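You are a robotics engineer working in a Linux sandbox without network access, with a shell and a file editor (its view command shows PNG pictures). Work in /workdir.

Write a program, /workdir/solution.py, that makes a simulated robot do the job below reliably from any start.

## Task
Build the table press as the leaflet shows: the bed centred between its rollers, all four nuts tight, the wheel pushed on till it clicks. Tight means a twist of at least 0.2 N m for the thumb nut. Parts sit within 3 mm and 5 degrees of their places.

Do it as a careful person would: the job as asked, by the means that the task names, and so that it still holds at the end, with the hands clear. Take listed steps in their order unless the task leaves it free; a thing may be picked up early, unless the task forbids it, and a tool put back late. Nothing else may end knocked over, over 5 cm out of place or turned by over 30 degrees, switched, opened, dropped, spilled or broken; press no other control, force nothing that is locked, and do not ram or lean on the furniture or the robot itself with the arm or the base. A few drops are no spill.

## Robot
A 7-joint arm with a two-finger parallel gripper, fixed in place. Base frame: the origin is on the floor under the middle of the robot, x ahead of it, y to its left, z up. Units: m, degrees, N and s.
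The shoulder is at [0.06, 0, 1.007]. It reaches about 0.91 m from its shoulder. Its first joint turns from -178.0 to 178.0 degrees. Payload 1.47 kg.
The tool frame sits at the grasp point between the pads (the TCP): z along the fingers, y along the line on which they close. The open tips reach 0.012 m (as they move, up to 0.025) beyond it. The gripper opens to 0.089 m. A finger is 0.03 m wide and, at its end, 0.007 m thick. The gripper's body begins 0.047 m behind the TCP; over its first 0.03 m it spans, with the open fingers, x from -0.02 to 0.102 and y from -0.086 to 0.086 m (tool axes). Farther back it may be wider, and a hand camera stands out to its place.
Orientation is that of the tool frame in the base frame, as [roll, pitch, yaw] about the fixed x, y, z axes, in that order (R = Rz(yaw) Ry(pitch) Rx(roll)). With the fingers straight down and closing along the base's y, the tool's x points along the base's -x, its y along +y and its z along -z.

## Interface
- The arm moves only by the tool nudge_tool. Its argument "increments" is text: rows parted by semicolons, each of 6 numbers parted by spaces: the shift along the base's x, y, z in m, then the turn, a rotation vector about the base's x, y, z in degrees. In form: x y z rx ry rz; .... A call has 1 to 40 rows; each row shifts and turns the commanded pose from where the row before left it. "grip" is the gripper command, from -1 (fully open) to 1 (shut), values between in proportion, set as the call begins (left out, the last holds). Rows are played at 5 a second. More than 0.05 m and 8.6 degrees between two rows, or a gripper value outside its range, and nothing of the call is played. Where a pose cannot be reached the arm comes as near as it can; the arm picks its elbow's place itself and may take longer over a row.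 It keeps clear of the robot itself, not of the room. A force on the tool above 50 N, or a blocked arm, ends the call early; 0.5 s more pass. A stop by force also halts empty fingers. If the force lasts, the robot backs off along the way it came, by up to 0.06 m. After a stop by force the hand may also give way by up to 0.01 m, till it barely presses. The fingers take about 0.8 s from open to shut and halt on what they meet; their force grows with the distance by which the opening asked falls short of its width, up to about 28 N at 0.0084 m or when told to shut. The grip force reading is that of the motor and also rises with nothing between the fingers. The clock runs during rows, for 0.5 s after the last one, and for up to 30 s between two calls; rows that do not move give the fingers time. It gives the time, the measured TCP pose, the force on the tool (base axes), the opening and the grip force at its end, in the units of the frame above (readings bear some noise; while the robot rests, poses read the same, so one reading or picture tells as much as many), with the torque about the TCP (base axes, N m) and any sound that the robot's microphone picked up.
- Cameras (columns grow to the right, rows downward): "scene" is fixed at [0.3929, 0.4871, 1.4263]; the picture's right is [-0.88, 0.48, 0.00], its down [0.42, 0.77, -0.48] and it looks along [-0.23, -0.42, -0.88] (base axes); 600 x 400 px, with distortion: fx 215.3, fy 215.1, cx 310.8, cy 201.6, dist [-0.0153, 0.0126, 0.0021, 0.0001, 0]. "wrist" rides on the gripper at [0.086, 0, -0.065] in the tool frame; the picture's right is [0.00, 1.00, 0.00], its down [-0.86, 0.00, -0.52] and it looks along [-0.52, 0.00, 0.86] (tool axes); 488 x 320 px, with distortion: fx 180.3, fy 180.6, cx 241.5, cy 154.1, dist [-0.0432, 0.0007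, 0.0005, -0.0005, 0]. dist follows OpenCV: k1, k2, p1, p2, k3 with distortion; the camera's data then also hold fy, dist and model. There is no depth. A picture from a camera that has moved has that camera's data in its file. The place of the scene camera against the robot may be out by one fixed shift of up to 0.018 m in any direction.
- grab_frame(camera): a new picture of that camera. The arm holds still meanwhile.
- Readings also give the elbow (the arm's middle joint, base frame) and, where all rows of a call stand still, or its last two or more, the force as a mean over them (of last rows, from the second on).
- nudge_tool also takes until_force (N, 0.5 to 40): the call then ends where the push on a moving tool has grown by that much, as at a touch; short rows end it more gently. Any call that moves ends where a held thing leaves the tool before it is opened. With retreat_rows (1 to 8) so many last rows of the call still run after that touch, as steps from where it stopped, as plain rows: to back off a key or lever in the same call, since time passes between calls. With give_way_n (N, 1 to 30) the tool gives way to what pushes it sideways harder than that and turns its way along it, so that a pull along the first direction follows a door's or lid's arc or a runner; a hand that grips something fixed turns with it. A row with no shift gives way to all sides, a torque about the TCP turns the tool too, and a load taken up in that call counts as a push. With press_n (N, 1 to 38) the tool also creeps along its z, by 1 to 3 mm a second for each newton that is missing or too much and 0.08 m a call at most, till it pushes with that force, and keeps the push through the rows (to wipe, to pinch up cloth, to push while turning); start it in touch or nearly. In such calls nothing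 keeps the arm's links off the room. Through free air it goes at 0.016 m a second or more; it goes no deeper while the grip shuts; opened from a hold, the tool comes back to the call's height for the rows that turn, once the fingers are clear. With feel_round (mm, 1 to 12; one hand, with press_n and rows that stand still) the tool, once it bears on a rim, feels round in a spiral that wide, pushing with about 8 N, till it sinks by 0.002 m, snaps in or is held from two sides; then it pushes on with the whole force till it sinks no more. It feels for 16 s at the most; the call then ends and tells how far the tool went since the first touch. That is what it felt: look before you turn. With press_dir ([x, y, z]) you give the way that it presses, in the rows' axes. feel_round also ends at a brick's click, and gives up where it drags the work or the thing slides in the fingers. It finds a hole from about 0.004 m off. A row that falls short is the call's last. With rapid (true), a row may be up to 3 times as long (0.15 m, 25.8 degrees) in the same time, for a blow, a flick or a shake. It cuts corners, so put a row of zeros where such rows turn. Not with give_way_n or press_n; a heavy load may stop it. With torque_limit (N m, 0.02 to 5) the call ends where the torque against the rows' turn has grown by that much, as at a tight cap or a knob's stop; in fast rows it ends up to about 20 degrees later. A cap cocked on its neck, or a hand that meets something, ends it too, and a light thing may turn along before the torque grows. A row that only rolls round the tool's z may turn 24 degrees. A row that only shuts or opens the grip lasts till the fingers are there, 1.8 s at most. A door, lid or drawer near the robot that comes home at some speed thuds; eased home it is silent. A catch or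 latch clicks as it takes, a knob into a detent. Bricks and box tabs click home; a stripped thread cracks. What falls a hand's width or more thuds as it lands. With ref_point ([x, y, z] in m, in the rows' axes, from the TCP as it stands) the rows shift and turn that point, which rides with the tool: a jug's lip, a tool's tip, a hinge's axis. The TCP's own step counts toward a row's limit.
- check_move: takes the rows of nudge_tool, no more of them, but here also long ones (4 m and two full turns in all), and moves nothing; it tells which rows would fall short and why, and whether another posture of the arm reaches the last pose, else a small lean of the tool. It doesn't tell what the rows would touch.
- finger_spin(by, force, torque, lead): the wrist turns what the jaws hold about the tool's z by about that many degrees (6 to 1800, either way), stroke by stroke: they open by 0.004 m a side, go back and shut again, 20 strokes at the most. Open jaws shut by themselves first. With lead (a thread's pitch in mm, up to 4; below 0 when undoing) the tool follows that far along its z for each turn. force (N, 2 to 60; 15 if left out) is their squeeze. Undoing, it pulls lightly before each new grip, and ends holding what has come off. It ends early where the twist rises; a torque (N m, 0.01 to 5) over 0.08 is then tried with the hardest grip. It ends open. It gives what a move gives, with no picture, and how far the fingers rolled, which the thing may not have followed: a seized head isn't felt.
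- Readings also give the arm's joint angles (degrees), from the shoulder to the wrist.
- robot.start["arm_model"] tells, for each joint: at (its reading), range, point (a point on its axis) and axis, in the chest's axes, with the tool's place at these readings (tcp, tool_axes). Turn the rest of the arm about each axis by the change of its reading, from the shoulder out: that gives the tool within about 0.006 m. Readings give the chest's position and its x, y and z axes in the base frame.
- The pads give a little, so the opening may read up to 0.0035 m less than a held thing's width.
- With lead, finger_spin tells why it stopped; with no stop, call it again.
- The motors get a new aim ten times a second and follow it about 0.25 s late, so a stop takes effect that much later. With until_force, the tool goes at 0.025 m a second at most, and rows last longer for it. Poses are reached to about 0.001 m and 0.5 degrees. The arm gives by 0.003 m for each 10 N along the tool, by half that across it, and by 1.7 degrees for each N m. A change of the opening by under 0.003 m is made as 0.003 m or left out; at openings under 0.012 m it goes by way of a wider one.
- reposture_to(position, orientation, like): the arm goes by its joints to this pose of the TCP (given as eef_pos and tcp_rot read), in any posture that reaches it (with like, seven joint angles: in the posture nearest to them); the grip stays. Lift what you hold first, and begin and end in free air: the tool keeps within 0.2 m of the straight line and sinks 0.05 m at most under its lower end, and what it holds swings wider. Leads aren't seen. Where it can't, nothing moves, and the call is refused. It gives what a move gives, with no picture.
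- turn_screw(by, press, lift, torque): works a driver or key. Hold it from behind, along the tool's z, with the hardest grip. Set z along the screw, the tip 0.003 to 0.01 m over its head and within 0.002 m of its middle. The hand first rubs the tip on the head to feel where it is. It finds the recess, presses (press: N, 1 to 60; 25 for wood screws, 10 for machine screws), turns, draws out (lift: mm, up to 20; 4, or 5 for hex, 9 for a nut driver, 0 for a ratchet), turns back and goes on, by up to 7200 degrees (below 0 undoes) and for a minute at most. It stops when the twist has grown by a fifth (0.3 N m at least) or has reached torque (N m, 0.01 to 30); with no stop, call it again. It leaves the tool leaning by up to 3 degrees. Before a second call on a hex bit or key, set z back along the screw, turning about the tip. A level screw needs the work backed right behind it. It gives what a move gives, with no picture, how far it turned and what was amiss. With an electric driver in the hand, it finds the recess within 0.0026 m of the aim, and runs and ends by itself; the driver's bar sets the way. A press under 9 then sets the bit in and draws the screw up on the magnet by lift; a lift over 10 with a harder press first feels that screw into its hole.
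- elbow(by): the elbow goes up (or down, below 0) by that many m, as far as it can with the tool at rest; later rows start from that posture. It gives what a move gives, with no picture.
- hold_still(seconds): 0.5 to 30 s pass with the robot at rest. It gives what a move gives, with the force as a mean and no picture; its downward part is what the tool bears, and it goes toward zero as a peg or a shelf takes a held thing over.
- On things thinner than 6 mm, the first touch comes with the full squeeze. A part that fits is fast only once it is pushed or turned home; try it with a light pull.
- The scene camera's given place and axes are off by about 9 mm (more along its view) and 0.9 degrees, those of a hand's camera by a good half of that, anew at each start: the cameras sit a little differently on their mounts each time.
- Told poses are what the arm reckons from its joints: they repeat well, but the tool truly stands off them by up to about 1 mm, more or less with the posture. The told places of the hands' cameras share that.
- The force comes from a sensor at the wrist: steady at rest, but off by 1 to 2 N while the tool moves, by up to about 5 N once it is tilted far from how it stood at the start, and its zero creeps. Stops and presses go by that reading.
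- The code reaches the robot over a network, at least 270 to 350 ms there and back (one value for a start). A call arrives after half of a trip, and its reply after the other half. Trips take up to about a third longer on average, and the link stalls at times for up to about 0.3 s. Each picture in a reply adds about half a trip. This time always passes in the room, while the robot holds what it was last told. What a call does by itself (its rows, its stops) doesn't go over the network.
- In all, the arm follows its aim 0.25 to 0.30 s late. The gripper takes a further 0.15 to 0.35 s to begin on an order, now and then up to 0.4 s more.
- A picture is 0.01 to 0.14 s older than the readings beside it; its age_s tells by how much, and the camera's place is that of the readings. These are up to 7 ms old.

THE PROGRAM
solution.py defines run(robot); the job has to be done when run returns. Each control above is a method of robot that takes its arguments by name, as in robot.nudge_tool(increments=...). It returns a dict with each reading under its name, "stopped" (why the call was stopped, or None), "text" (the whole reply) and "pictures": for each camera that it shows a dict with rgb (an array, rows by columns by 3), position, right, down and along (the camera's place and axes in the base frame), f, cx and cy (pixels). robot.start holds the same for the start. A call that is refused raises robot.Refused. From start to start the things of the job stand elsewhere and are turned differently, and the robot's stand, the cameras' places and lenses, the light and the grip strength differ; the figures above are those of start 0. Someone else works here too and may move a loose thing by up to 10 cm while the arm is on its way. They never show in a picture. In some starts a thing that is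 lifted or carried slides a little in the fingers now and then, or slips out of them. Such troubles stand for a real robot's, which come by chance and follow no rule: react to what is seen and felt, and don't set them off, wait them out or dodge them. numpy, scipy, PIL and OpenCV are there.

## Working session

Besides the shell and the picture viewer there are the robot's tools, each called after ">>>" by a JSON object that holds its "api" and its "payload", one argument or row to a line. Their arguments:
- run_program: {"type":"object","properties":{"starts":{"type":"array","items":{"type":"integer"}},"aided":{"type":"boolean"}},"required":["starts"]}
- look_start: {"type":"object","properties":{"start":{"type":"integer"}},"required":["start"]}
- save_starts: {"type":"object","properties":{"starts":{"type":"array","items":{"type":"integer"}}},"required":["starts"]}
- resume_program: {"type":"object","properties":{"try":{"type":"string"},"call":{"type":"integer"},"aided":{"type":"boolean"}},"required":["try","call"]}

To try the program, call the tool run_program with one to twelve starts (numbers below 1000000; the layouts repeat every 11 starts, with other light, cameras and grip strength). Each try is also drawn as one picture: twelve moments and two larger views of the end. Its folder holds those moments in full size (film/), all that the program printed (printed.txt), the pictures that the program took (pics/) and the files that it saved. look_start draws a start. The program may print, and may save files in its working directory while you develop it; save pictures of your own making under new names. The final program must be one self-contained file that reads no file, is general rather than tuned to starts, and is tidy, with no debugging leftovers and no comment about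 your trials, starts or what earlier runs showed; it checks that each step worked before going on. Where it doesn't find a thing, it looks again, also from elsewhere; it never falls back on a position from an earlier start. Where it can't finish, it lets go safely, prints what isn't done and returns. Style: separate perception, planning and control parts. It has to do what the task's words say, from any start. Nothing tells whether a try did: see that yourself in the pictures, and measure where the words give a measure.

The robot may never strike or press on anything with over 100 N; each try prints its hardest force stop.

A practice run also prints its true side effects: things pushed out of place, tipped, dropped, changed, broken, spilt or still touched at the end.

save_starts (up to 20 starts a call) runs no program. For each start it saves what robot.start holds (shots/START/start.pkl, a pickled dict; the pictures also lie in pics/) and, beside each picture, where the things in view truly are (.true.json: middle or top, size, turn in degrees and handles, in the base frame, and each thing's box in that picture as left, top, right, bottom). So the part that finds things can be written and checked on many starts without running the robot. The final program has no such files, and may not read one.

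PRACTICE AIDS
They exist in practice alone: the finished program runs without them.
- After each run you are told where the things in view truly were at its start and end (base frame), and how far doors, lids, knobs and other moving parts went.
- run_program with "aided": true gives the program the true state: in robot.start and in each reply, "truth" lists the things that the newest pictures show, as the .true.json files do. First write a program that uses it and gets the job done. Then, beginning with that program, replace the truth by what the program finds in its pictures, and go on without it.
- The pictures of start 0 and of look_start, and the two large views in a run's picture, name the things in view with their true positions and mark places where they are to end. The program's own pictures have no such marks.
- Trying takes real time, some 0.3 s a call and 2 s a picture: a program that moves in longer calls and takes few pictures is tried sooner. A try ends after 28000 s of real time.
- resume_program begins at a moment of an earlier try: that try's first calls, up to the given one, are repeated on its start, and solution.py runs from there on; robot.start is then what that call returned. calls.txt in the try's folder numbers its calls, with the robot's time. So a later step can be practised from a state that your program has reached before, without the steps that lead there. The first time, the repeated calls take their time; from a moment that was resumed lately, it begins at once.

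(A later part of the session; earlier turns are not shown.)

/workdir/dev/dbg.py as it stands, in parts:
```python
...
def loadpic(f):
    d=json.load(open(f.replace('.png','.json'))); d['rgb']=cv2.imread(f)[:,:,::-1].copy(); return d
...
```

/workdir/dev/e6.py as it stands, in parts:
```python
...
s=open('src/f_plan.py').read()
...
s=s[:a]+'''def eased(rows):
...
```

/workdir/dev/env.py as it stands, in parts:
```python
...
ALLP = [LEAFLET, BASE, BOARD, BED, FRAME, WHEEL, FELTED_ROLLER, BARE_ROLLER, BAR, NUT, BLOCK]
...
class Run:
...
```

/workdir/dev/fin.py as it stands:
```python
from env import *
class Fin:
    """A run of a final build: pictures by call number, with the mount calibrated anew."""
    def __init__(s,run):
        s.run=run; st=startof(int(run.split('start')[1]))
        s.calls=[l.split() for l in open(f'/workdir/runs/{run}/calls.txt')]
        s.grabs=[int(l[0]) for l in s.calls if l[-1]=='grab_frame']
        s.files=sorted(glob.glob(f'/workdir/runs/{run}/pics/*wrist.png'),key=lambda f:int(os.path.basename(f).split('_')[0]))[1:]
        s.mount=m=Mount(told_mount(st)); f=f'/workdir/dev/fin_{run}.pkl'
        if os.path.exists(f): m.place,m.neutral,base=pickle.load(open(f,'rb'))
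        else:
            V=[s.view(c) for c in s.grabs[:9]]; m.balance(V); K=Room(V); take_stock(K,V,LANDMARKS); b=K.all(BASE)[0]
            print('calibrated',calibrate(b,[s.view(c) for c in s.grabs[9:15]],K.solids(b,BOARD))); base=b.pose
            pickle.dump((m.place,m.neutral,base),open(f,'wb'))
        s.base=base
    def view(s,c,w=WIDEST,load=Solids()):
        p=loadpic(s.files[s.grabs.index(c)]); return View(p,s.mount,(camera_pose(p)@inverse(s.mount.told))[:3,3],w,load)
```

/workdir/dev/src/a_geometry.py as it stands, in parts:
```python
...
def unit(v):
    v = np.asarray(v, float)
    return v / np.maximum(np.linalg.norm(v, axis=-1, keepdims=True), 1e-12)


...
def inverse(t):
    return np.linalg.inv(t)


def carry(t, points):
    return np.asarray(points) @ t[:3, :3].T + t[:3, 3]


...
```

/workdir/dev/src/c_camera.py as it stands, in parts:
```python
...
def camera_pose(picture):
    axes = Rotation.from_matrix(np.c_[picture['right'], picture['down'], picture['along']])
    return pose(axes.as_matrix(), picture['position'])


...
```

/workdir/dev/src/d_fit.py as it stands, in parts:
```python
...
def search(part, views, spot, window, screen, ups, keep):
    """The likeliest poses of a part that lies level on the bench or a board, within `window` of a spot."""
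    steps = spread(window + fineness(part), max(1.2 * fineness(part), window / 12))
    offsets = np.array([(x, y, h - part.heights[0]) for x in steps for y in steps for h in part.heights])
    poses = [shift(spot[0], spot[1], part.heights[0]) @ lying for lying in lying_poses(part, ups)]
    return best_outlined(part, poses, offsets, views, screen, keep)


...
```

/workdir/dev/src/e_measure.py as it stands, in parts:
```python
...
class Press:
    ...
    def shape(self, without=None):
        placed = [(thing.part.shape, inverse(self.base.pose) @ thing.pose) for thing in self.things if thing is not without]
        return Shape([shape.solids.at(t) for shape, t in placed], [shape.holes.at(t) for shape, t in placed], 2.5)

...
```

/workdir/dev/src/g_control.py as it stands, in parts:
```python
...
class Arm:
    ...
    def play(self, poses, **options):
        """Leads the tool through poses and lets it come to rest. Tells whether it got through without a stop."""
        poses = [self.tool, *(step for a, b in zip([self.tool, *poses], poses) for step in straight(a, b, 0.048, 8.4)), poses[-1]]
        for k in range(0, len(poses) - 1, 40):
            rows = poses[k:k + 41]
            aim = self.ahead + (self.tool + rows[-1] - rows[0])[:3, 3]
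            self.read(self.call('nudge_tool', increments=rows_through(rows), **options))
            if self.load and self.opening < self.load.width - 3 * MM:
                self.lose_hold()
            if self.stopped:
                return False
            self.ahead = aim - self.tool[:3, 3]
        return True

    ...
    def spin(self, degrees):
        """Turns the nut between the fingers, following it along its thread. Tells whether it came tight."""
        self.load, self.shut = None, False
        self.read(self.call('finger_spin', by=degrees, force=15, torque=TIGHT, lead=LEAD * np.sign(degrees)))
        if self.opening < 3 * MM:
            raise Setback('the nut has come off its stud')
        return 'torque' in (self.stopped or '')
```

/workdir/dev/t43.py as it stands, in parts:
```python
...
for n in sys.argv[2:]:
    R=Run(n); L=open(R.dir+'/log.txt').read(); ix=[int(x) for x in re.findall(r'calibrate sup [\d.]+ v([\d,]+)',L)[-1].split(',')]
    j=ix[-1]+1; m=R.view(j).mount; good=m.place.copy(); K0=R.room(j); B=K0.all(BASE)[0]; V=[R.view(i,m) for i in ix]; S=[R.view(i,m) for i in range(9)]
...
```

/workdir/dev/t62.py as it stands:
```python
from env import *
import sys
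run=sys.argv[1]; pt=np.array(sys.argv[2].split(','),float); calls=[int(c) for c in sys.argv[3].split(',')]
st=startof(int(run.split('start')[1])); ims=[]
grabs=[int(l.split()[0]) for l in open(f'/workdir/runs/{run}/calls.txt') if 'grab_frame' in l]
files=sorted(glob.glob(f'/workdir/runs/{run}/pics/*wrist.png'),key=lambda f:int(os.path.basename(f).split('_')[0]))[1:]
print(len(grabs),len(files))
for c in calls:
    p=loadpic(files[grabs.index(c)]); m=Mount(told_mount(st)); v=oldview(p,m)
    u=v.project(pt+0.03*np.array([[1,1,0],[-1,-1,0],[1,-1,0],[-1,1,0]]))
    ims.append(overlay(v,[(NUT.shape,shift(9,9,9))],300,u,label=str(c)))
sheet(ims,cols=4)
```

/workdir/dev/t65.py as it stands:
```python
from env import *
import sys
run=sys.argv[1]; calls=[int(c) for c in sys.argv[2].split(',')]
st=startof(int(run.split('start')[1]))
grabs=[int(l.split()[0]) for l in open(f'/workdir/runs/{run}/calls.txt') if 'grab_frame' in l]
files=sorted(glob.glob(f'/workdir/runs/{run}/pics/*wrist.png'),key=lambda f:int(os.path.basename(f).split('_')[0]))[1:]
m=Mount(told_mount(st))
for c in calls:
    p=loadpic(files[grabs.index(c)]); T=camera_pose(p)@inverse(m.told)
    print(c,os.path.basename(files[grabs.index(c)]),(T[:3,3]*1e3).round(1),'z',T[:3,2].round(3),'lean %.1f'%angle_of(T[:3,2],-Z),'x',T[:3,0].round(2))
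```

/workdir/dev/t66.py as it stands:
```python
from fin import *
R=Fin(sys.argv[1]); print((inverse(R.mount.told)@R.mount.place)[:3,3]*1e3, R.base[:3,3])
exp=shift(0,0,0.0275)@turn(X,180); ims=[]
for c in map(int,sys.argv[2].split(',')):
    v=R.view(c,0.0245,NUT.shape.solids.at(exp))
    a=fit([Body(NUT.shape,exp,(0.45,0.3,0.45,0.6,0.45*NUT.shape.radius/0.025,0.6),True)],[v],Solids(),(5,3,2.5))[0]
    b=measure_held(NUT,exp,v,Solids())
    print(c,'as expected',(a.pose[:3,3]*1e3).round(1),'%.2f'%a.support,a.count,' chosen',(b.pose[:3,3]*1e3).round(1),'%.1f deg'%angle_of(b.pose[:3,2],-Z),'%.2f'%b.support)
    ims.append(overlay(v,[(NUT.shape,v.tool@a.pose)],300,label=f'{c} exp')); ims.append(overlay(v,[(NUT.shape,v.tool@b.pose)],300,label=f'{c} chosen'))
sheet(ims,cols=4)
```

```bash
cd /workdir/dev; cat > t67.py <<'EOF'
from env import *
import re
for d in sorted(glob.glob('/workdir/runs/0[23]*/views.pkl')):
    name=d.split('/')[3]
    if name<'022': continue
    R=Run(name)
    for l in open(R.dir+'/log.txt'):
        if ' held ' in l and 'SLID' in l:
            i=int(re.search(r'v(\d+)',l).group(1)); m=R.meta[i]
            if not m['load']: continue
            p=loadpic(R.files[i]); T=camera_pose(p)@inverse(m['mount'][0]); part=ALLP[m['load'][0]]
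            mid=carry(m['load'][1],part.shape.middle); s=unit(mid-m['mount'][1][:3,3])
            print(name,part.name[-6:],l.strip().split('held')[1].replace('SLID',''),'g',(-T[2,:3]).round(1),'sight',s.round(1))
EOF
python3 t67.py | cut -c1-190
```

```text
022_start23  frame  v70 sup 0.72 n 173  d [ 0.68 -0.18  3.45] [ 0.19 -2.87 -0.49] g [0.5 0.  0.9] sight [-0.6 -0.1  0.8]
022_start25  frame  v31 sup 0.75 n 184  d [-1.36 -0.34  4.31] [0.3  0.48 0.38] g [-0.3  0.   1. ] sight [-0.7 -0.   0.7]
022_start28 roller  v40 sup 0.57 n 151  d [-0.78 -0.11 -1.91] [-0.01  0.63  0.11] g [-0. -0.  1.] sight [-0.8  0.   0.7]
022_start28 roller  v59 sup 0.68 n 171  d [-0.36 -0.11  3.25] [ 0.01  1.14 -0.07] g [ 0. -0.  1.] sight [-0.7  0.   0.7]
023_start1 mb nut  v498 sup 0.52 n 101  d [-3.54  0.1   7.04] [-0.11  3.75  0.07] g [0.9 0.  0.5] sight [-0.7  0.   0.7]
023_start1 mb nut  v504 sup 0.68 n 62  d [-3.82 -0.11  4.05] [ 0.07 -0.1   0.05] g [ 0.5 -0.   0.9] sight [-0.7  0.   0.7]
023_start24 roller  v57 sup 0.62 n 155  d [ 0.23 -0.08 -1.68] [-0.02  1.02 -0.14] g [-0.  0.  1.] sight [-0.7  0.   0.7]
023_start3  frame  v38 sup 0.77 n 208  d [2.19 0.41 3.03] [-0.96  2.18  0.26] g [-0.8 -0.1  0.5] sight [-0.6 -0.2  0.7]
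023_start3  frame  v46 sup 0.71 n 183  d [-0.46  0.02  4.18] [ 0.03 -1.77  0.18] g [ 0.3 -0.   1. ] sight [-0.6 -0.   0.8]
023_start7  frame  v22 sup 0.66 n 182  d [0.26 0.14 6.27] [-0.21 -0.17  0.07] g [ 0. -0.  1.] sight [-0.6 -0.   0.8]
024_start2  frame  v47 sup 0.53 n 179  d [-12.08  -0.6   16.48] [ 0.97 -0.55 -0.14] g [-0. -0.  1.] sight [-0.6  0.1  0.8]
024_start2  wheel  v405 sup 0.63 n 146  d [-0.83 -0.24 -1.57] [-0.21  9.36  0.15] g [ 0.8 -0.3  0.6] sight [-0.7  0.   0.7]
024_start22  frame  v53 sup 0.56 n 97  d [ 4.09  0.15 12.75] [ -0.3  -18.75   0.06] g [ 0. -0.  1.] sight [-0.7 -0.   0.7]
024_start22  block  v156 sup 0.68 n 78  d [ 1.36 -0.17 -1.43] [ 0.02  1.2  -0.06] g [-0.8 -0.   0.6] sight [-0.7  0.   0.7]
024_start23  frame  v47 sup 0.78 n 177  d [ 4.58 -0.4  21.66] [ 0.01 -4.74 -0.39] g [0.4 0.  0.9] sight [-0.6 -0.1  0.8]
024_start23 mb nut  v331 sup 0.69 n 70  d [-5.5  -0.32  6.03] [0.23 2.29 0.2 ] g [0.5 0.  0.9] sight [-0.7 -0.   0.7]
024_start25  frame  v30 sup 0.83 n 173  d [-0.08  0.02  6.36] [-0.46 -2.35  0.24] g [ 0.3 -0.   1. ] sight [-0.6 -0.1  0.8]
024_start25 roller  v131 sup 0.76 n 171  d [ 0.75 -0.1   3.53] [0.01 0.43 0.22] g [ 0. -0.  1.] sight [-0.7 -0.1  0.7]
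024_start28  frame  v22 sup 0.72 n 143  d [-0.7   0.02 22.33] [ 0.09 -0.15 -0.65] g [-0.4 -0.1  0.9] sight [-0.7  0.1  0.7]
025_start12  wheel  v139 sup 0.49 n 172  d [ 1.11 -0.16 -3.76] [  0.26 -12.36  -0.26] g [ 0.5 -0.7  0.5] sight [-0.8  0.   0.7]
025_start15  wheel  v207 sup 0.60 n 145  d [-13.79  -0.1    9.26] [ 0.46 -2.09 -0.35] g [-0.8 -0.   0.6] sight [-0.7 -0.   0.7]
025_start16  frame  v30 sup 0.70 n 180  d [ 1.47 -0.37 17.24] [ 0.73 -0.15  0.48] g [ 0.1 -0.1  1. ] sight [-0.7 -0.   0.8]
025_start16  block  v82 sup 0.56 n 118  d [0.48 0.28 5.87] [-0.64 -1.87  0.16] g [-0.  0.  1.] sight [-0.7  0.   0.7]
025_start17 mb nut  v117 sup 0.80 n 74  d [-2.36  0.17  1.94] [ 0.    0.26 -0.03] g [ 0. -0.  1.] sight [-0.7 -0.   0.7]
025_start17 mb nut  v125 sup 0.81 n 72  d [-3.25  0.13  2.14] [-0.    0.01 -0.03] g [-0. -0.  1.] sight [-0.7 -0.   0.7]
025_start17 mb nut  v135 sup 0.79 n 74  d [-2.22  0.2   1.97] [-0.06  0.4  -0.03] g [ 0. -0.  1.] sight [-0.7 -0.   0.7]
025_start17 mb nut  v165 sup 0.83 n 71  d [-1.92  0.09  1.85] [-0.04  1.43 -0.01] g [-0. -0.  1.] sight [-0.7 -0.   0.7]
026_start26  frame  v20 sup 0.65 n 181  d [-0.17 -0.05  4.24] [ 0.52 -0.66  0.63] g [-0. -0.  1.] sight [-0.6  0.   0.8]
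026_start26 bed  v47 sup 0.68 n 157  d [0.87 0.47 8.65] [-1.25 -0.52  0.72] g [-0. -0.  1.] sight [-0.6 -0.6  0.6]
026_start33  frame  v20 sup 0.81 n 182  d [ 0.29 -0.17  4.16] [ 0.45 -0.35 -0.06] g [0.3 0.  1. ] sight [-0.6  0.   0.8]
026_start35  block  v72 sup 0.53 n 122  d [ 2.26 -0.29 -1.34] [0.   4.33 0.14] g [ 0.6 -0.   0.8] sight [-0.7  0.   0.7]
026_start35  wheel  v197 sup 0.75 n 153  d [-3.34 -0.08  1.91] [ 2.99  3.6  -4.14] g [ 0.8 -0.3  0.6] sight [-0.8  0.   0.6]
030_start0  block  v126 sup 0.72 n 62  d [ 3.47 -0.   -4.16] [ 0.01  5.53 -0.01] g [-0.8  0.   0.6] sight [-0.7  0.   0.7]
030_start1  block  v127 sup 0.62 n 64  d [-5.79  0.02  5.8 ] [-0.06  4.69  0.04] g [-0.3 -0.   1. ] sight [-0.7  0.   0.7]
030_start1  block  v189 sup 0.54 n 120  d [-7.77  0.16  8.15] [-0.04  3.53 -0.11] g [0.6 0.  0.8] sight [-0.7  0.   0.7]
030_start3  block  v419 sup 0.28 n 58  d [-11.27  -0.    19.01] [ 0.01 -5.64 -0.  ] g [0.1 0.  1. ] sight [-0.7  0.   0.7]
030_start3 mb nut  v668 sup 0.75 n 114  d [-3.12  0.68  4.03] [-0.37  1.9  -0.18] g [-0.9 -0.   0.5] sight [-0.7  0.   0.7]
030_start4  block  v103 sup 0.75 n 102  d [-1.75  0.1   2.1 ] [-0.38  1.23  0.35] g [-0.7  0.   0.7] sight [-0.6 -0.   0.8]
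030_start7  frame  v65 sup 0.69 n 226  d [0.5  1.17 5.77] [-1.12 -1.7   0.12] g [0.5 0.  0.9] sight [-0.5 -0.2  0.9]
030_start8  block  v146 sup 0.29 n 32  d [-9.13  0.   -5.14] [ 0.01  1.76 -0.01] g [-0.  0.  1.] sight [-0.7 -0.   0.7]
033_start29  frame  v20 sup 0.56 n 126  d [ 7.63 -0.53 14.73] [  0.58 -12.66   0.43] g [0. 0. 1.] sight [-0.7  0.   0.8]
033_start29  frame  v34 sup 0.74 n 186  d [-0.71 -0.11  5.64] [-0.09  1.01  0.17] g [-0.3 -0.   1. ] sight [-0.7  0.   0.7]
```

```bash
cd /workdir/dev; sed -n 545,860p ../runs/034_start60/calls.txt | awk '{print $1,$2,$4}' | sed 's/nudge_tool/n/;s/grab_frame/PIC/;s/finger_spin/SPIN/' | tr '\n' ';'; echo; n=$(grep -n finger_spin ../runs/032_start48/calls.txt | head -1 | cut -d: -f1); tail -n +$((n-12)) ../runs/032_start48/calls.txt | awk '{print $1,$2,$4}' | sed 's/nudge_tool/n/;s/grab_frame/PIC/;s/finger_spin/SPIN/' | tr '\n' ';' | cut -c1-3500
```

```text
545 1819.6 n;546 1822.7 n;547 1824.5 n;548 1824.9 PIC;549 1833.2 n;550 1833.5 PIC;551 1837.7 n;552 1843.6 n;553 1843.9 PIC;554 1849.5 n;555 1849.9 PIC;556 1855.5 n;557 1855.9 PIC;558 1860.3 n;559 1865.0 n;560 1865.3 PIC;561 1867.3 n;562 1871.6 n;563 1873.1 n;564 1874.9 n;565 1877.6 n;566 1878.0 PIC;567 1891.7 n;568 1902.3 n;569 1902.6 PIC;570 1905.8 n;571 1906.2 PIC;572 1908.3 n;573 1910.0 n;574 1912.8 n;575 1979.1 SPIN;576 2042.4 SPIN;577 2069.3 SPIN;578 2072.3 n;579 2074.6 n;580 2076.5 n;581 2076.9 PIC;582 2085.1 n;583 2085.5 PIC;584 2090.6 n;585 2096.5 n;586 2096.8 PIC;587 2101.4 n;588 2101.7 PIC;589 2106.1 n;590 2106.5 PIC;591 2111.1 n;592 2115.3 n;593 2115.6 PIC;594 2117.6 n;595 2121.7 n;596 2123.4 n;597 2125.1 n;598 2127.7 n;599 2128.1 PIC;600 2141.3 n;601 2144.7 n;602 2145.2 PIC;603 2148.7 n;604 2149.1 PIC;605 2151.0 n;606 2152.8 n;607 2156.0 n;608 2157.7 n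;609 2160.8 n;610 2162.1 n;611 2171.0 n;612 2172.5 n;613 2172.8 PIC;614 2174.9 n;615 2179.0 n;616 2180.7 n;617 2182.3 n;618 2194.8 SPIN;619 2197.8 n;620 2199.8 n;621 2201.8 n;622 2202.2 PIC;623 2210.4 n;624 2210.8 PIC;625 2213.1 n;626 2222.0 n;627 2223.4 n;628 2223.7 PIC;629 2225.8 n;630 2229.9 n;631 2243.2 SPIN;632 2262.8 SPIN;633 2266.1 n;634 2270.0 n;635 2271.8 n;636 2272.1 PIC;637 2280.4 n;638 2280.8 PIC;639 2283.0 n;640 2292.0 n;641 2293.2 n;642 2293.6 PIC;643 2295.6 n;644 2299.8 n;645 2313.1 SPIN;646 2327.9 SPIN;647 2331.1 n;648 2335.0 n;649 2337.1 n;650 2337.4 PIC;651 2345.8 n;652 2346.1 PIC;653 2348.6 n;654 2357.5 n;655 2358.8 n;656 2359.2 PIC;657 2361.3 n;658 2365.6 n;659 2368.7 n;660 2371.5 n;661 2373.2 n;662 2373.6 PIC;663 2381.9 n;664 2382.2 PIC;665 2385.1 n;666 2394.0 n;667 2395.5 n;668 2395.8 PIC;669 2397.9 n;670 2402.0 n;671 2403.5 n;672 2405.2 n;673 2418.1 SPIN;674 2421.2 n;675 2423.1 n;676 2425.0 n;677 2425.4 PIC;678 2433.7 n;679 2434.0 PIC;680 2436.2 n;681 2445.3 n;682 2446.8 n;683 2447.1 PIC;684 2449.1 n;685 2453.4 n;686 2467.2 SPIN;687 2488.0 SPIN;688 2491.1 n;689 2494.9 n;690 2496.6 n;691 2497.0 PIC;692 2505.2 n;693 2505.6 PIC;694 2507.7 n;695 2516.7 n;696 2518.2 n;697 2518.6 PIC;698 2520.7 n;699 2525.0 n;700 2538.1 SPIN;701 2552.7 SPIN;702 2556.1 n;703 2559.8 n;704 2561.5 n;705 2561.9 PIC;706 2570.2 n;707 2570.5 PIC;708 2572.8 n;709 2581.8 n;710 2583.3 n;711 2583.7 PIC;712 2585.8 n;713 2589.9 n;714 2592.9 n;715 2595.8 n;716 2597.7 n;717 2598.0 PIC;718 2606.3 n;719 2606.7 PIC;720 2609.6 n;721 2618.7 n;722 2620.2 n;723 2620.5 PIC;724 2622.6 n;725 2626.8 n;726 2628.5 n;727 2630.2 n;728 2642.9 SPIN;729 2646.4 n;730 2648.4 n;731 2650.3 n;732 2650.7 PIC;733 2658.9 n;734 2659.3 PIC;735 2661.5 n;736 2670.4 n;737 2672.0 n;738 2672.4 PIC;739 2674.5 n;740 2678.6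 n;741 2692.1 SPIN;742 2712.1 SPIN;743 2715.1 n;744 2718.8 n;745 2720.5 n;746 2720.8 PIC;747 2729.1 n;748 2729.4 PIC;749 2731.9 n;750 2740.9 n;751 2742.4 n;752 2742.7 PIC;753 2744.9 n;754 2749.2 n;755 2762.4 SPIN;756 2777.1 SPIN;757 2780.3 n;758 2784.1 n;759 2786.0 n;760 2786.5 PIC;761 2794.8 n;762 2795.2 PIC;763 2797.4 n;764 2806.4 n;765 2807.8 n;766 2808.2 PIC;767 2810.2 n;768 2814.3 n;769 2817.5 n;770 2820.5 n;771 2822.3 n;772 2822.6 PIC;773 2830.9 n;774 2831.3 PIC;775 2834.1 n;776 2843.0 n;777 2844.3 n;778 2844.7 PIC;779 2846.8 n;780 2851.1 n;781 2852.8 n;782 2854.4 n;783 2867.5 SPIN;784 2870.8 n;785 2872.8 n;786 2874.9 n;787 2875.4 PIC;788 2883.7 n;789 2884.0 PIC;790 2886.3 n;791 2895.2 n;792 2896.7 n;793 2897.1 PIC;794 2899.2 n;795 2903.2 n;796 2916.2 SPIN;797 2935.9 SPIN;798 2938.9 n;799 2942.6 n;800 2944.3 n;801 2944.6 PIC;802 2952.9 n;803 2953.3 PIC;804 2955.5 n;805 2964.5 n;806 2966.0 n;807 2966.4 PIC;808 2968.5 n;809 2972.7 n;810 2986.2 SPIN;811 3001.2 SPIN;812 3004.6 n;813 3008.2 n;814 3010.2 n;815 3010.4 PIC;816 3018.7 n;817 3019.1 PIC;818 3021.4 n;819 3030.3 n;820 3031.8 n;821 3032.1 PIC;822 3034.3 n;823 3038.4 n;824 3041.7 n;825 3044.5 n;826 3046.6 n;827 3046.9 PIC;828 3055.3 n;829 3055.6 PIC;830 3058.2 n;831 3060.1 n;832 3060.4 PIC;833 3062.4 n;834 3066.7 n;835 3068.4 n;836 3070.0 n;837 3140.8 SPIN;838 3204.5 SPIN;839 3252.4 SPIN;840 3255.5 n;841 3258.2 n;842 3260.0 n;843 3260.3 PIC;844 3268.7 n;845 3269.0 PIC;846 3273.9 n;847 3279.8 n;848 3280.1 PIC;849 3285.8 n;850 3286.2 PIC;851 3289.2 n;852 3294.7 n;853 3300.5 n;854 3300.9 PIC;855 3305.6 n;856 3312.0 n;857 3312.3 PIC;858 3314.4 n;859 3318.6 n;860 3320.1 n;
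461 1508.6 n;462 1510.2 n;463 1513.3 n;464 1514.8 n;465 1517.9 n;466 1519.2 n;467 1528.1 n;468 1528.5 PIC;469 1530.5 n;470 1534.6 n;471 1536.0 n;472 1537.6 n;473 1550.1 SPIN;474 1553.2 n;475 1555.9 n;476 1557.6 n;477 1557.9 PIC;478 1566.1 n;479 1566.4 PIC;480 1568.6 n;481 1577.1 n;482 1577.4 PIC;483 1579.4 n;484 1583.4 n;485 1596.6 SPIN;486 1624.9 SPIN;487 1628.0 n;488 1630.4 n;489 1632.1 n;490 1632.4 PIC;491 1640.7 n;492 1641.0 PIC;493 1643.2 n;494 1651.8 n;495 1652.2 PIC;496 1654.2 n;497 1658.5 n;498 1672.3 SPIN;499 1700.4 SPIN;500 1703.4 n;501 1705.8 n;502 1707.5 n;503 1707.8 PIC;504 1716.0 n;505 1716.3 PIC;506 1718.5 n;507 1727.0 n;508 1727.4 PIC;509 1729.3 n;510 1733.4 n;511 1736.4 n;512 1738.2 n;513 1740.1 n;514 1740.4 PIC;515 1748.7 n;516 1749.0 PIC;517 1751.5 n;518 1760.0 n;519 1760.3 PIC;520 1762.3 n;521 1766.4 n;522 1767.8 n;523 1769.5 n;524 1771.3 n;525 1774.4 n;526 1775.6 n;527 1777.1 n;528 1777.5 PIC;529 1779.4 n;530 1783.6 n;531 1785.1 n;532 1786.7 n;533 1799.3 SPIN;534 1802.4 n;535 1805.2 n;536 1807.0 n;537 1807.3 PIC;538 1815.5 n;539 1815.8 PIC;540 1818.0 n;541 1826.5 n;542 1826.8 PIC;543 1828.9 n;544 1833.1 n;545 1846.2 SPIN;546 1917.1 SPIN;547 1979.7 SPIN;548 2038.2 SPIN;549 2041.2 n;550 2046.0 n;551 2047.7 n;552 2048.0 PIC;553 2056.2 n;554 2056.5 PIC;555 2060.8 n;556 2067.0 n;557 2067.3 PIC;558 2070.3 n;559 2077.2 n;560 2083.2 n;561 2083.5 PIC;562 2088.0 n;563 2088.3 PIC;564 2093.2 n;565 2100.1 n;566 2100.4 PIC;567 2102.4 n;568 2106.7 n;569 2108.1 n;570 2109.7 n;571 2112.4 n;572 2112.7 PIC;573 2126.3 n;574 2135.9 n;575 2136.2 PIC;576 2139.4 n;577 2139.7 PIC;578 2141.8 n;579 2143.5 n;580 2146.2 n;581 2210.0 SPIN;582 2273.6 SPIN;583 2320.0 SPIN;584 2323.3 n;585 2327.8 n;586 2329.6 n;587 2330.0 PIC;588 2338.2 n;589 2338.6 PIC;590 2343.6 n;591 2349.8 n;592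 2350.1 PIC;593 2355.8 n;594 2356.1 PIC;595 2360.5 n;596 2360.8 PIC;597 2365.4 n;598 2373.2 n;599 2373.4 PIC;600 2375.4 n;601 2379.5 n;602 2381.0 n;603 2382.7 n;604 2385.3 n;605 2385.7 PIC;606 2396.4 n;607 2404.4 n;608 2404.7 PIC;609 2407.9 n;610 2408.3 PIC;611 2410.3 n;612 2411.9 n;613 2414.9 n;614 2480.5 SPIN;615 2541.5 SPIN;616 2578.1 SPIN;617 2581.2 n;618 2583.3 n;619 2585.2 n;620 2585.5 PIC;621 2593.7 n;622 2594.1 PIC;623 2598.9 n;624 2604.9 n;625 2605.2 PIC;626 2609.7 n;627 2610.1 PIC;628 2618.6 n;629 2618.8 PIC;630 2623.5 n;631 2632.2 n;632 2632.4 PIC;633 2634.4 n;634 2638.7 n;635 2640.1 n;636 2641.7 n;637 2644.4 n;638 2644.7 PIC;639 2658.5 n;640 2675.7 n;641 2675.9 PIC;642 2679.0 n;643 2679.3 PIC;644 2681.2 n;645 2682.9 n;646 2686.0 n;647 2749.1 SPIN;648 2811.4 SPIN;649 2848.8 SPIN;650 2852.1 n;651 2853.9 n;652 2855.7 n;653 2856.1 PIC;654 2864.4 n;655 2864.7 PIC;656 2869.5 n;657 2874.0 n;658 2874.3 PIC;659 2878.9 n;660 2879.3 PIC;661 2886.2 n;662 2886.5 PIC;663 2889.8 n;664 2892.1 n;665 2896.0 n;666 2901.9 n;667 2902.2 PIC;668 2904.2 n;669 2908.2 n;670 2909.9 n;671 2911.7 n;672 2914.4 n;673 2914.7 PIC;674 2924.8 n;675 2933.6 n;676 2933.9 PIC;677 2936.2 n;678 2936.5 PIC;679 2938.7 n;680 2940.4 n;681 2943.2 n;682 2944.8 n;683 2947.4 n;684 2950.1 n;685 2951.5 n;686 2954.8 n;687 2957.3 n;688 2966.1 n;689 2971.2 n;690 2973.0 n;691 2973.3 PIC;692 2981.6 n;693 2981.9 PIC;694 2985.1 n;695 2985.4 PIC;696 2988.6 n;697 2988.9 PIC;698 2996.0 n;699 2996.4 PIC;700 3000.6 n;701 3001.0 PIC;702 3008.5 n;
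```

```bash
cd /workdir/dev; python3 t66.py 034_start60 599,602,604; cp ../pics/a.png ../pics/b.png; sed -n 445,461p ../runs/032_start48/calls.txt | grep grab; python3 t65.py 034_start60 569,571,602,604,613,628; python3 t66.py 032_start48 $(sed -n 445,461p ../runs/032_start48/calls.txt | grep grab | awk '{print $1}' | tail -3 | tr '\n' ',' | sed 's/,$//');  python3 t65.py 032_start48 $(sed -n 445,470p ../runs/032_start48/calls.txt | grep grab | awk '{print $1}' | tr '\n' ',' | sed 's/,$//')
```

```text
calibrated True
[ 1.8768 -1.7301  2.3432] [0.4545 0.3943 0.74  ]
599 as expected [-0.2  0.4 27.3] 0.85 65  chosen [-0.2  0.4 27.3] 0.0 deg 0.85
602 as expected [-1.6  0.3 25.8] 0.79 66  chosen [-1.6  0.3 25.8] 0.1 deg 0.79
604 as expected [-1.5  0.3 25.9] 0.66 66  chosen [-1.5  0.3 25.9] 0.1 deg 0.66
446 1462.8 s grab_frame
449 1470.9 s grab_frame
455 1483.2 s grab_frame
458 1503.0 s grab_frame
460 1506.6 s grab_frame
569 628_wrist.png [377.  385.8 921.2] z [-0.003 -0.001 -1.   ] lean 0.2 x [-0.61  0.79  0.  ]
571 630_wrist.png [377.4 386.2 905.8] z [-0.001  0.008 -1.   ] lean 0.4 x [-0.61  0.79  0.01]
602 662_wrist.png [532.5 402.8 920.9] z [ 0.005  0.003 -1.   ] lean 0.3 x [ 0.61 -0.79  0.  ]
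604 664_wrist.png [532.8 402.9 902.2] z [ 0.004  0.003 -1.   ] lean 0.3 x [ 0.62 -0.79 -0.  ]
613 674_wrist.png [533.6 400.1 923.3] z [ 0.003 -0.001 -1.   ] lean 0.2 x [-0.61  0.79 -0.  ]
628 689_wrist.png [533.4 401.4 924. ] z [-0.    -0.006 -1.   ] lean 0.3 x [-0.61  0.79 -0.  ]
calibrated True
[-3.0517  1.8445 -0.5044] [0.4717 0.3465 0.7401]
455 as expected [-1.5 -0.6 26.1] 0.70 66  chosen [-1.5 -0.6 26.1] 0.1 deg 0.70
458 as expected [-1.5 -0.6 26.2] 0.71 66  chosen [-1.5 -0.6 26.2] 0.0 deg 0.71
460 as expected [-1.4 -0.6 26.2] 0.70 66  chosen [-1.4 -0.6 26.2] 0.1 deg 0.70
446 498_wrist.png [580.8 215.2 793.5] z [ 0.002 -0.002 -1.   ] lean 0.2 x [ 0.76 -0.65  0.  ]
449 501_wrist.png [611.3 194.4 825.7] z [ 0.     0.002 -1.   ] lean 0.1 x [ 0.98 -0.2  -0.  ]
455 508_wrist.png [612.8 193.7 806. ] z [-0.001  0.002 -1.   ] lean 0.1 x [ 0.98 -0.2  -0.  ]
458 511_wrist.png [470.8 271.1 919.9] z [-0.002  0.007 -1.   ] lean 0.4 x [-0.67  0.74  0.01]
460 513_wrist.png [470.4 270.2 903.7] z [-0.008 -0.    -1.   ] lean 0.5 x [-0.68  0.73  0.01]
468 521_wrist.png [471.9 267.1 921.6] z [ 0.     0.002 -1.   ] lean 0.1 x [ 0.84 -0.54 -0.  ]
```

```bash
cd /workdir/dev; grep -h -B9 -A6 "slid in True thumb nut" ../runs/026_start19/log.txt | cut -c1-330 | head -60; grep -c "finge " ../runs/02[256]*/log.txt | tr '\n' ' '
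```

```text
[408]   . nudge 25 {'until_force': 12} t1238 [483.  354.8 922.2] F [-0.1 -0.5 -0.5] M [ 0.08 -0.03 -0.01] w24.9 j3 -5 j7 -82 mean force: [-0.21, -0.4, -0.43]
[409] held v108 sup 0.80 n 66  d [-0.5  -0.24 -0.38] [ 0.08 -0.03 -0.  ]
[409] follow v108 True [ 0.25 -0.69  0.41 -0.21  0.05  0.08] z 740.5
[410]   . nudge 10 {'until_force': 4} t1242 [484.6 355.4 906.1] F [-0.3 -0.2 -0.5] M [ 0.05 -0.06 -0.01] w24.9 j3 -4 j7 -83 
[411] held v109 sup 0.78 n 67  d [-0.44 -0.18 -0.38] [ 0.02 -0.02 -0.  ]
[411] follow v109 True [-0.06 -0.07  0.04  0.02 -0.01  0.04] z 740.5
[412]   . nudge 4 {'until_force': 4} t1244 [482.7 355.5 901.6] F [-0.2 -0.3 -0.5] M [ 0.05 -0.04 -0.01] w24.9 j3 -4 j7 -83 
[413]   . nudge 4 {} t1246 [482.8 355.5 901.6] F [-0.2 -0.3 -0.5] M [ 0.05 -0.03 -0.01] w24.9 j3 -4 j7 -83 mean force: [-0.21, -0.25, -0.49]
[414]   . nudge 10 {'until_force': 3} t1249 [483.4 354.6 892.9] F [-0.6  0.7  0.1] M [0.05 0.04 0.01] w24.9 j3 -4 j7 -83 stopped in row 10: the force on the tool changed by as much as was asked; the commanded pose now lies on the row's line, as far along as the tool got
[414] slid in True thumb nut end off goal (base axes) [ 0.51 -0.06  8.2 ] ang 0.3
[415]   . finge 1 {'by': 1800, 'force': 15, 'torque': 0.35, 'lead': np.float64(1.6)} t1315 [483.8 354.9 889.5] F [-0.1 -0.5 -0.2] M [ 0.08 -0.04  0.01] w38.4 j3 -14 j7 175 mean force: [-0.77, -0.76, 0.0] | fingers rolled: 1170.0 | strokes: 7
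[416]   . finge 1 {'by': 1800, 'force': 15, 'torque': 0.35, 'lead': np.float64(1.6)} t1379 [483.4 353.7 886.7] F [-0.2 -0.3  0. ] M [ 0.05 -0.04  0.01] w38.4 j3 -7 j7 158 mean force: [-0.28, -0.12, -0.09] | fingers rolled: 880.0 | strokes: 6
[417]   . finge 1 {'by': 1800, 'force': 15, 'torque': 0.35, 'lead': np.float64(1.6)} t1405 [483.3 354.9 886.5] F [-0.2 -0.3 -0.2] M [ 0.06 -0.04  0.03] w38.4 j3 6 j7 74 mean force: [-0.2, -0.37, -0.19] | fingers rolled: 146.0 | strokes: 3 | stopped: the twist at the wrist rose to the torque asked for
[418]   . nudge 12 {'until_force': 12} t1408 [483.2 354.4 936. ] F [-0.2 -0.2 -0.1] M [ 0.03 -0.05  0.02] w38.4 j3 6 j7 74 
[419]   . nudge 7 {} t1410 [466.6 377.7 918.8] F [-0.2 -0.2  0. ] M [ 0.04 -0.04  0.03] w38.4 j3 5 j7 94 
[420]   . nudge 1 {'grip': -1.0} t1412 [466.6 377.8 918.9] F [-0.1 -0.2 -0.2] M [ 0.03 -0.03  0.02] w88.8 j3 5 j7 94 mean force: [-0.16, -0.27, -0.08]
--
[443]   . nudge 26 {'until_force': 12} t1498 [424.1 413.1 922.2] F [-0.2 -0.4 -0.8] M [ 0.06 -0.05  0.01] w26.9 j3 22 j7 -7 mean force: [-0.13, -0.4, -0.77]
[444] held v117 sup 0.81 n 74  d [-0.46 -0.23 -0.32] [ 0.05 -0.02  0.01]
[444] follow v117 True [-0.71 -0.2   0.27  0.16  0.14 -0.  ] z 740.4
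[445]   . nudge 9 {'until_force': 4} t1502 [422.9 414.4 906.9] F [-0.1 -0.3 -0.7] M [ 0.07 -0.02  0.02] w26.9 j3 22 j7 -7 
[446] held v118 sup 0.80 n 74  d [-0.35 -0.19 -0.32] [ 0.04 -0.04  0.01]
[446] follow v118 True [ 0.35  0.02  0.01 -0.01 -0.01  0.03] z 740.4
[447]   . nudge 4 {'until_force': 4} t1504 [423.1 413.4 902.7] F [ 0.2 -0.3 -0.7] M [0.06 0.02 0.03] w26.9 j3 22 j7 -7 
[448]   . nudge 4 {} t1506 [423.1 413.4 902.7] F [ 0.  -0.3 -0.6] M [0.05 0.01 0.02] w26.9 j3 22 j7 -7 mean force: [0.0, -0.3, -0.7]
[449]   . nudge 11 {'until_force': 3} t1509 [423.7 413.3 894. ] F [ 0.1 -0.4 -0.3] M [0.04 0.   0.02] w26.9 j3 22 j7 -6 stopped in row 11: the force on the tool changed by as much as was asked; the commanded pose now lies on the row's line, as far along as the tool got
[449] slid in True thumb nut end off goal (base axes) [-0.19  0.39  8.74] ang 0.2
[450]   . finge 1 {'by': 1800, 'force': 15, 'torque': 0.35, 'lead': np.float64(1.6)} t1573 [423.1 412.  889.5] F [-0.1 -0.2 -0.3] M [ 0.04 -0.01  0.02] w40.3 j3 -1 j7 158 mean force: [-0.12, -0.38, -0.35] | fingers rolled: 1070.0 | strokes: 7
[451]   . finge 1 {'by': 1800, 'force': 15, 'torque': 0.35, 'lead': np.float64(1.6)} t1636 [423.9 412.9 886.8] F [-0.1 -0.4 -0.3] M [ 0.06 -0.02  0.02] w38.4 j3 -1 j7 158 mean force: [-0.17, -0.25, -0.34] | fingers rolled: 900.0 | strokes: 6
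[452]   . finge 1 {'by': 1800, 'force': 15, 'torque': 0.35, 'lead': np.float64(1.6)} t1671 [423.8 413.4 886.2] F [ 0.  -0.5 -0.3] M [ 0.08 -0.01  0.02] w38.4 j3 24 j7 -15 mean force: [-0.02, -0.5, -0.31] | fingers rolled: 220.0 | strokes: 4 | stopped: the twist at the wrist rose to the torque asked for
[453]   . nudge 12 {'until_force': 12} t1675 [424.9 414.7 935.7] F [-0.2 -0.3 -0.4] M [ 0.05 -0.03  0.02] w38.4 j3 25 j7 -16 
[454]   . nudge 11 {} t1678 [431.  385.7 918.7] F [-0.1 -0.2 -0.2] M [ 0.03 -0.01  0.03] w38.4 j3 29 j7 -56 
[455]   . nudge 1 {'grip': -1.0} t1680 [430.9 385.7 918.7] F [-0.1 -0.2 -0.2] M [ 0.04 -0.03  0.02] w88.8 j3 29 j7 -56 mean force: [-0.1, -0.21, -0.18]
--
[476]   . nudge 8 {'until_force': 12} t1751 [575.8 451.1 923.1] F [-0.1 -0.4 -0.8] M [ 0.05 -0.01  0.02] w26.0 j3 -3 j7 84 mean force: [-0.14, -0.29, -0.82]
[477] held v126 sup 0.80 n 70  d [-0.23 -0.19 -0.21] [ 0.07 -0.09 -0.  ]
[477] follow v126 True [ 1.24  0.73 -0.41 -0.07 -0.46  0.04] z 740.0
[478]   . nudge 11 {'until_force': 4} t1754 [575.5 449.  905.3] F [-0.1 -0.2 -0.7] M [ 0.03 -0.01  0.02] w26.0 j3 -3 j7 84 
[479] held v127 sup 0.68 n 71  d [-0.17 -0.12 -0.19] [ 0.06 -0.08 -0.  ]
[479] follow v127 True [ 0.14 -0.05  0.01 -0.01 -0.04  0.05] z 740.0
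[480]   . nudge 4 {'until_force': 4} t1757 [575.3 450.  900.7] F [-0.2 -0.1 -0.8] M [ 0.03 -0.03  0.03] w26.0 j3 -3 j7 84 
[481]   . nudge 4 {} t1758 [575.3 449.9 900.7] F [-0.3 -0.1 -0.8] M [ 0.04 -0.04  0.03] w26.0 j3 -3 j7 84 mean force: [-0.2, -0.19, -0.77]
[482]   . nudge 11 {'until_force': 3} t1761 [575.  449.7 892.8] F [-0.6  0.  -0.4] M [ 0.05 -0.03  0.03] w24.9 j3 -3 j7 84 stopped in row 9: the force on the tool changed by as much as was asked; the commanded pose now lies on the row's line, as far along as the tool got
[482] slid in True thumb nut end off goal (base axes) [ 0.58 -0.79  9.18] ang 0.2
[483]   . finge 1 {'by': 1800, 'force': 15, 'torque': 0.35, 'lead': np.float64(1.6)} t1824 [575.  448.8 890.2] F [-0.1 -0.3 -0.4] M [ 0.04 -0.02  0.04] w38.4 j3 -16 j7 160 mean force: [0.71, -0.06, -0.68] | fingers rolled: 980.0 | strokes: 6
[484]   . finge 1 {'by': 1800, 'force': 15, 'torque': 0.35, 'lead': np.float64(1.6)} t1888 [575.1 448.6 886.8] F [ 0.1 -0.3 -0.6] M [0.06 0.02 0.04] w38.4 j3 -17 j7 161 mean force: [0.58, 0.17, -0.66] | fingers rolled: 900.0 | strokes: 6
[485]   . finge 1 {'by': 1800, 'force': 15, 'torque': 0.35, 'lead': np.float64(1.6)} t1925 [574.3 449.7 885.8] F [ 0.1 -0.2 -0.6] M [0.03 0.01 0.05] w38.4 j3 1 j7 59 mean force: [0.17, -0.23, -0.59] | fingers rolled: 298.0 | strokes: 4 | stopped: the twist at the wrist rose to the torque asked for
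[486]   . nudge 12 {'until_force': 12} t1928 [574.6 449.5 935.1] F [ 0.  -0.2 -0.6] M [0.04 0.   0.02] w38.4 j3 1 j7 59 
[487]   . nudge 4 {} t1930 [550.  459.5 918.1] F [-0.1 -0.2 -0.6] M [ 0.03 -0.02  0.03] w38.4 j3 1 j7 62 
[488]   . nudge 1 {'grip': -1.0} t1932 [549.9 459.6 918.1] F [ 0.  -0.2 -0.6] M [0.03 0.   0.03] w88.8 j3 1 j7 62 mean force: [-0.04, -0.14, -0.59]
--
[513] held v136 sup 0.72 n 74  d [-0.23 -0.21 -0.23] [ 0.1  -0.07 -0.  ]
[513] follow v136 True [ 0.14  0.01 -0.04  0.01 -0.06 -0.03] z 740.2
[514]   . nudge 4 {'until_force': 4} t2032 [515.3 508.7 900.6] F [-0.1 -0.4 -0.9] M [ 0.06 -0.02  0.04] w26.9 j3 7 j7 65 
[515]   . nudge 4 {} t2033 [515.3 508.7 900.7] F [-0.1 -0.4 -1. ] M [ 0.06 -0.04  0.05] w26.9 j3 7 j7 65 mean force: [-0.08, -0.31, -0.96]
[516]   . nudge 10 {'until_force': 3} t2036 [515.4 508.4 897.1] F [-0.5 -0.6 -0.4] M [0.04 0.   0.04] w26.9 j3 7 j7 64 stopped in row 7: the force on the tool changed by as much as was asked; the commanded pose now lies on the row's line, as far along as the tool got
[517]   . nudge 3 {} t2037 [515.5 508.5 899.2] F [ 0.  -0.1 -0.9] M [ 0.01 -0.02  0.03] w26.9 j3 7 j7 64 
[518]   . nudge 8 {'until_force': 3} t2040 [514.5 507.6 894.4] F [ 0.  -0.1 -0.9] M [ 0.01 -0.02  0.03] w26.9 j3 7 j7 64 
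[518] FELT True after 1 taps; shift in tool [-0.7   0.97  2.7 ]
[519]   . nudge 4 {'until_force': 3} t2041 [514.7 507.8 892.5] F [-0.1  0.  -0.6] M [ 0.04 -0.05  0.06] w26.9 j3 7 j7 64 stopped in row 4: the force on the tool changed by as much as was asked; the commanded pose now lies on the row's line, as far along as the tool got
../runs/022_start22/log.txt:0 ../runs/022_start23/log.txt:0 ../runs/022_start24/log.txt:0 ../runs/022_start25/log.txt:13 ../runs/022_start28/log.txt:12 ../runs/022_start32/log.txt:13 ../runs/025_start11/log.txt:12 ../runs/025_start12/log.txt:12 ../runs/025_start13/log.txt:12 ../runs/025_start14/log.txt:12 ../runs/025_start15/log.txt:12 ../runs/025_start16/log.txt:12 ../runs/025_start17/log.txt:12 ../runs/025_start18/log.txt:12 ../runs/026_start19/log.txt:12 ../runs/026_start20/log.txt:12 ../runs/026_start21/log.txt:12 ../runs/026_start26/log.txt:12 ../runs/026_start33/log.txt:12 ../runs/026_start34/log.txt:12 ../runs/026_start35/log.txt:12 ../runs/026_start36/log.txt:12 
```

```bash
cd /workdir/dev; python3 t62.py 034_start60 0.533,0.401,0.87 602,604,613,622,624,628,636,638,642,650,652,668,815,817,821,832
```

```text
233 233
```

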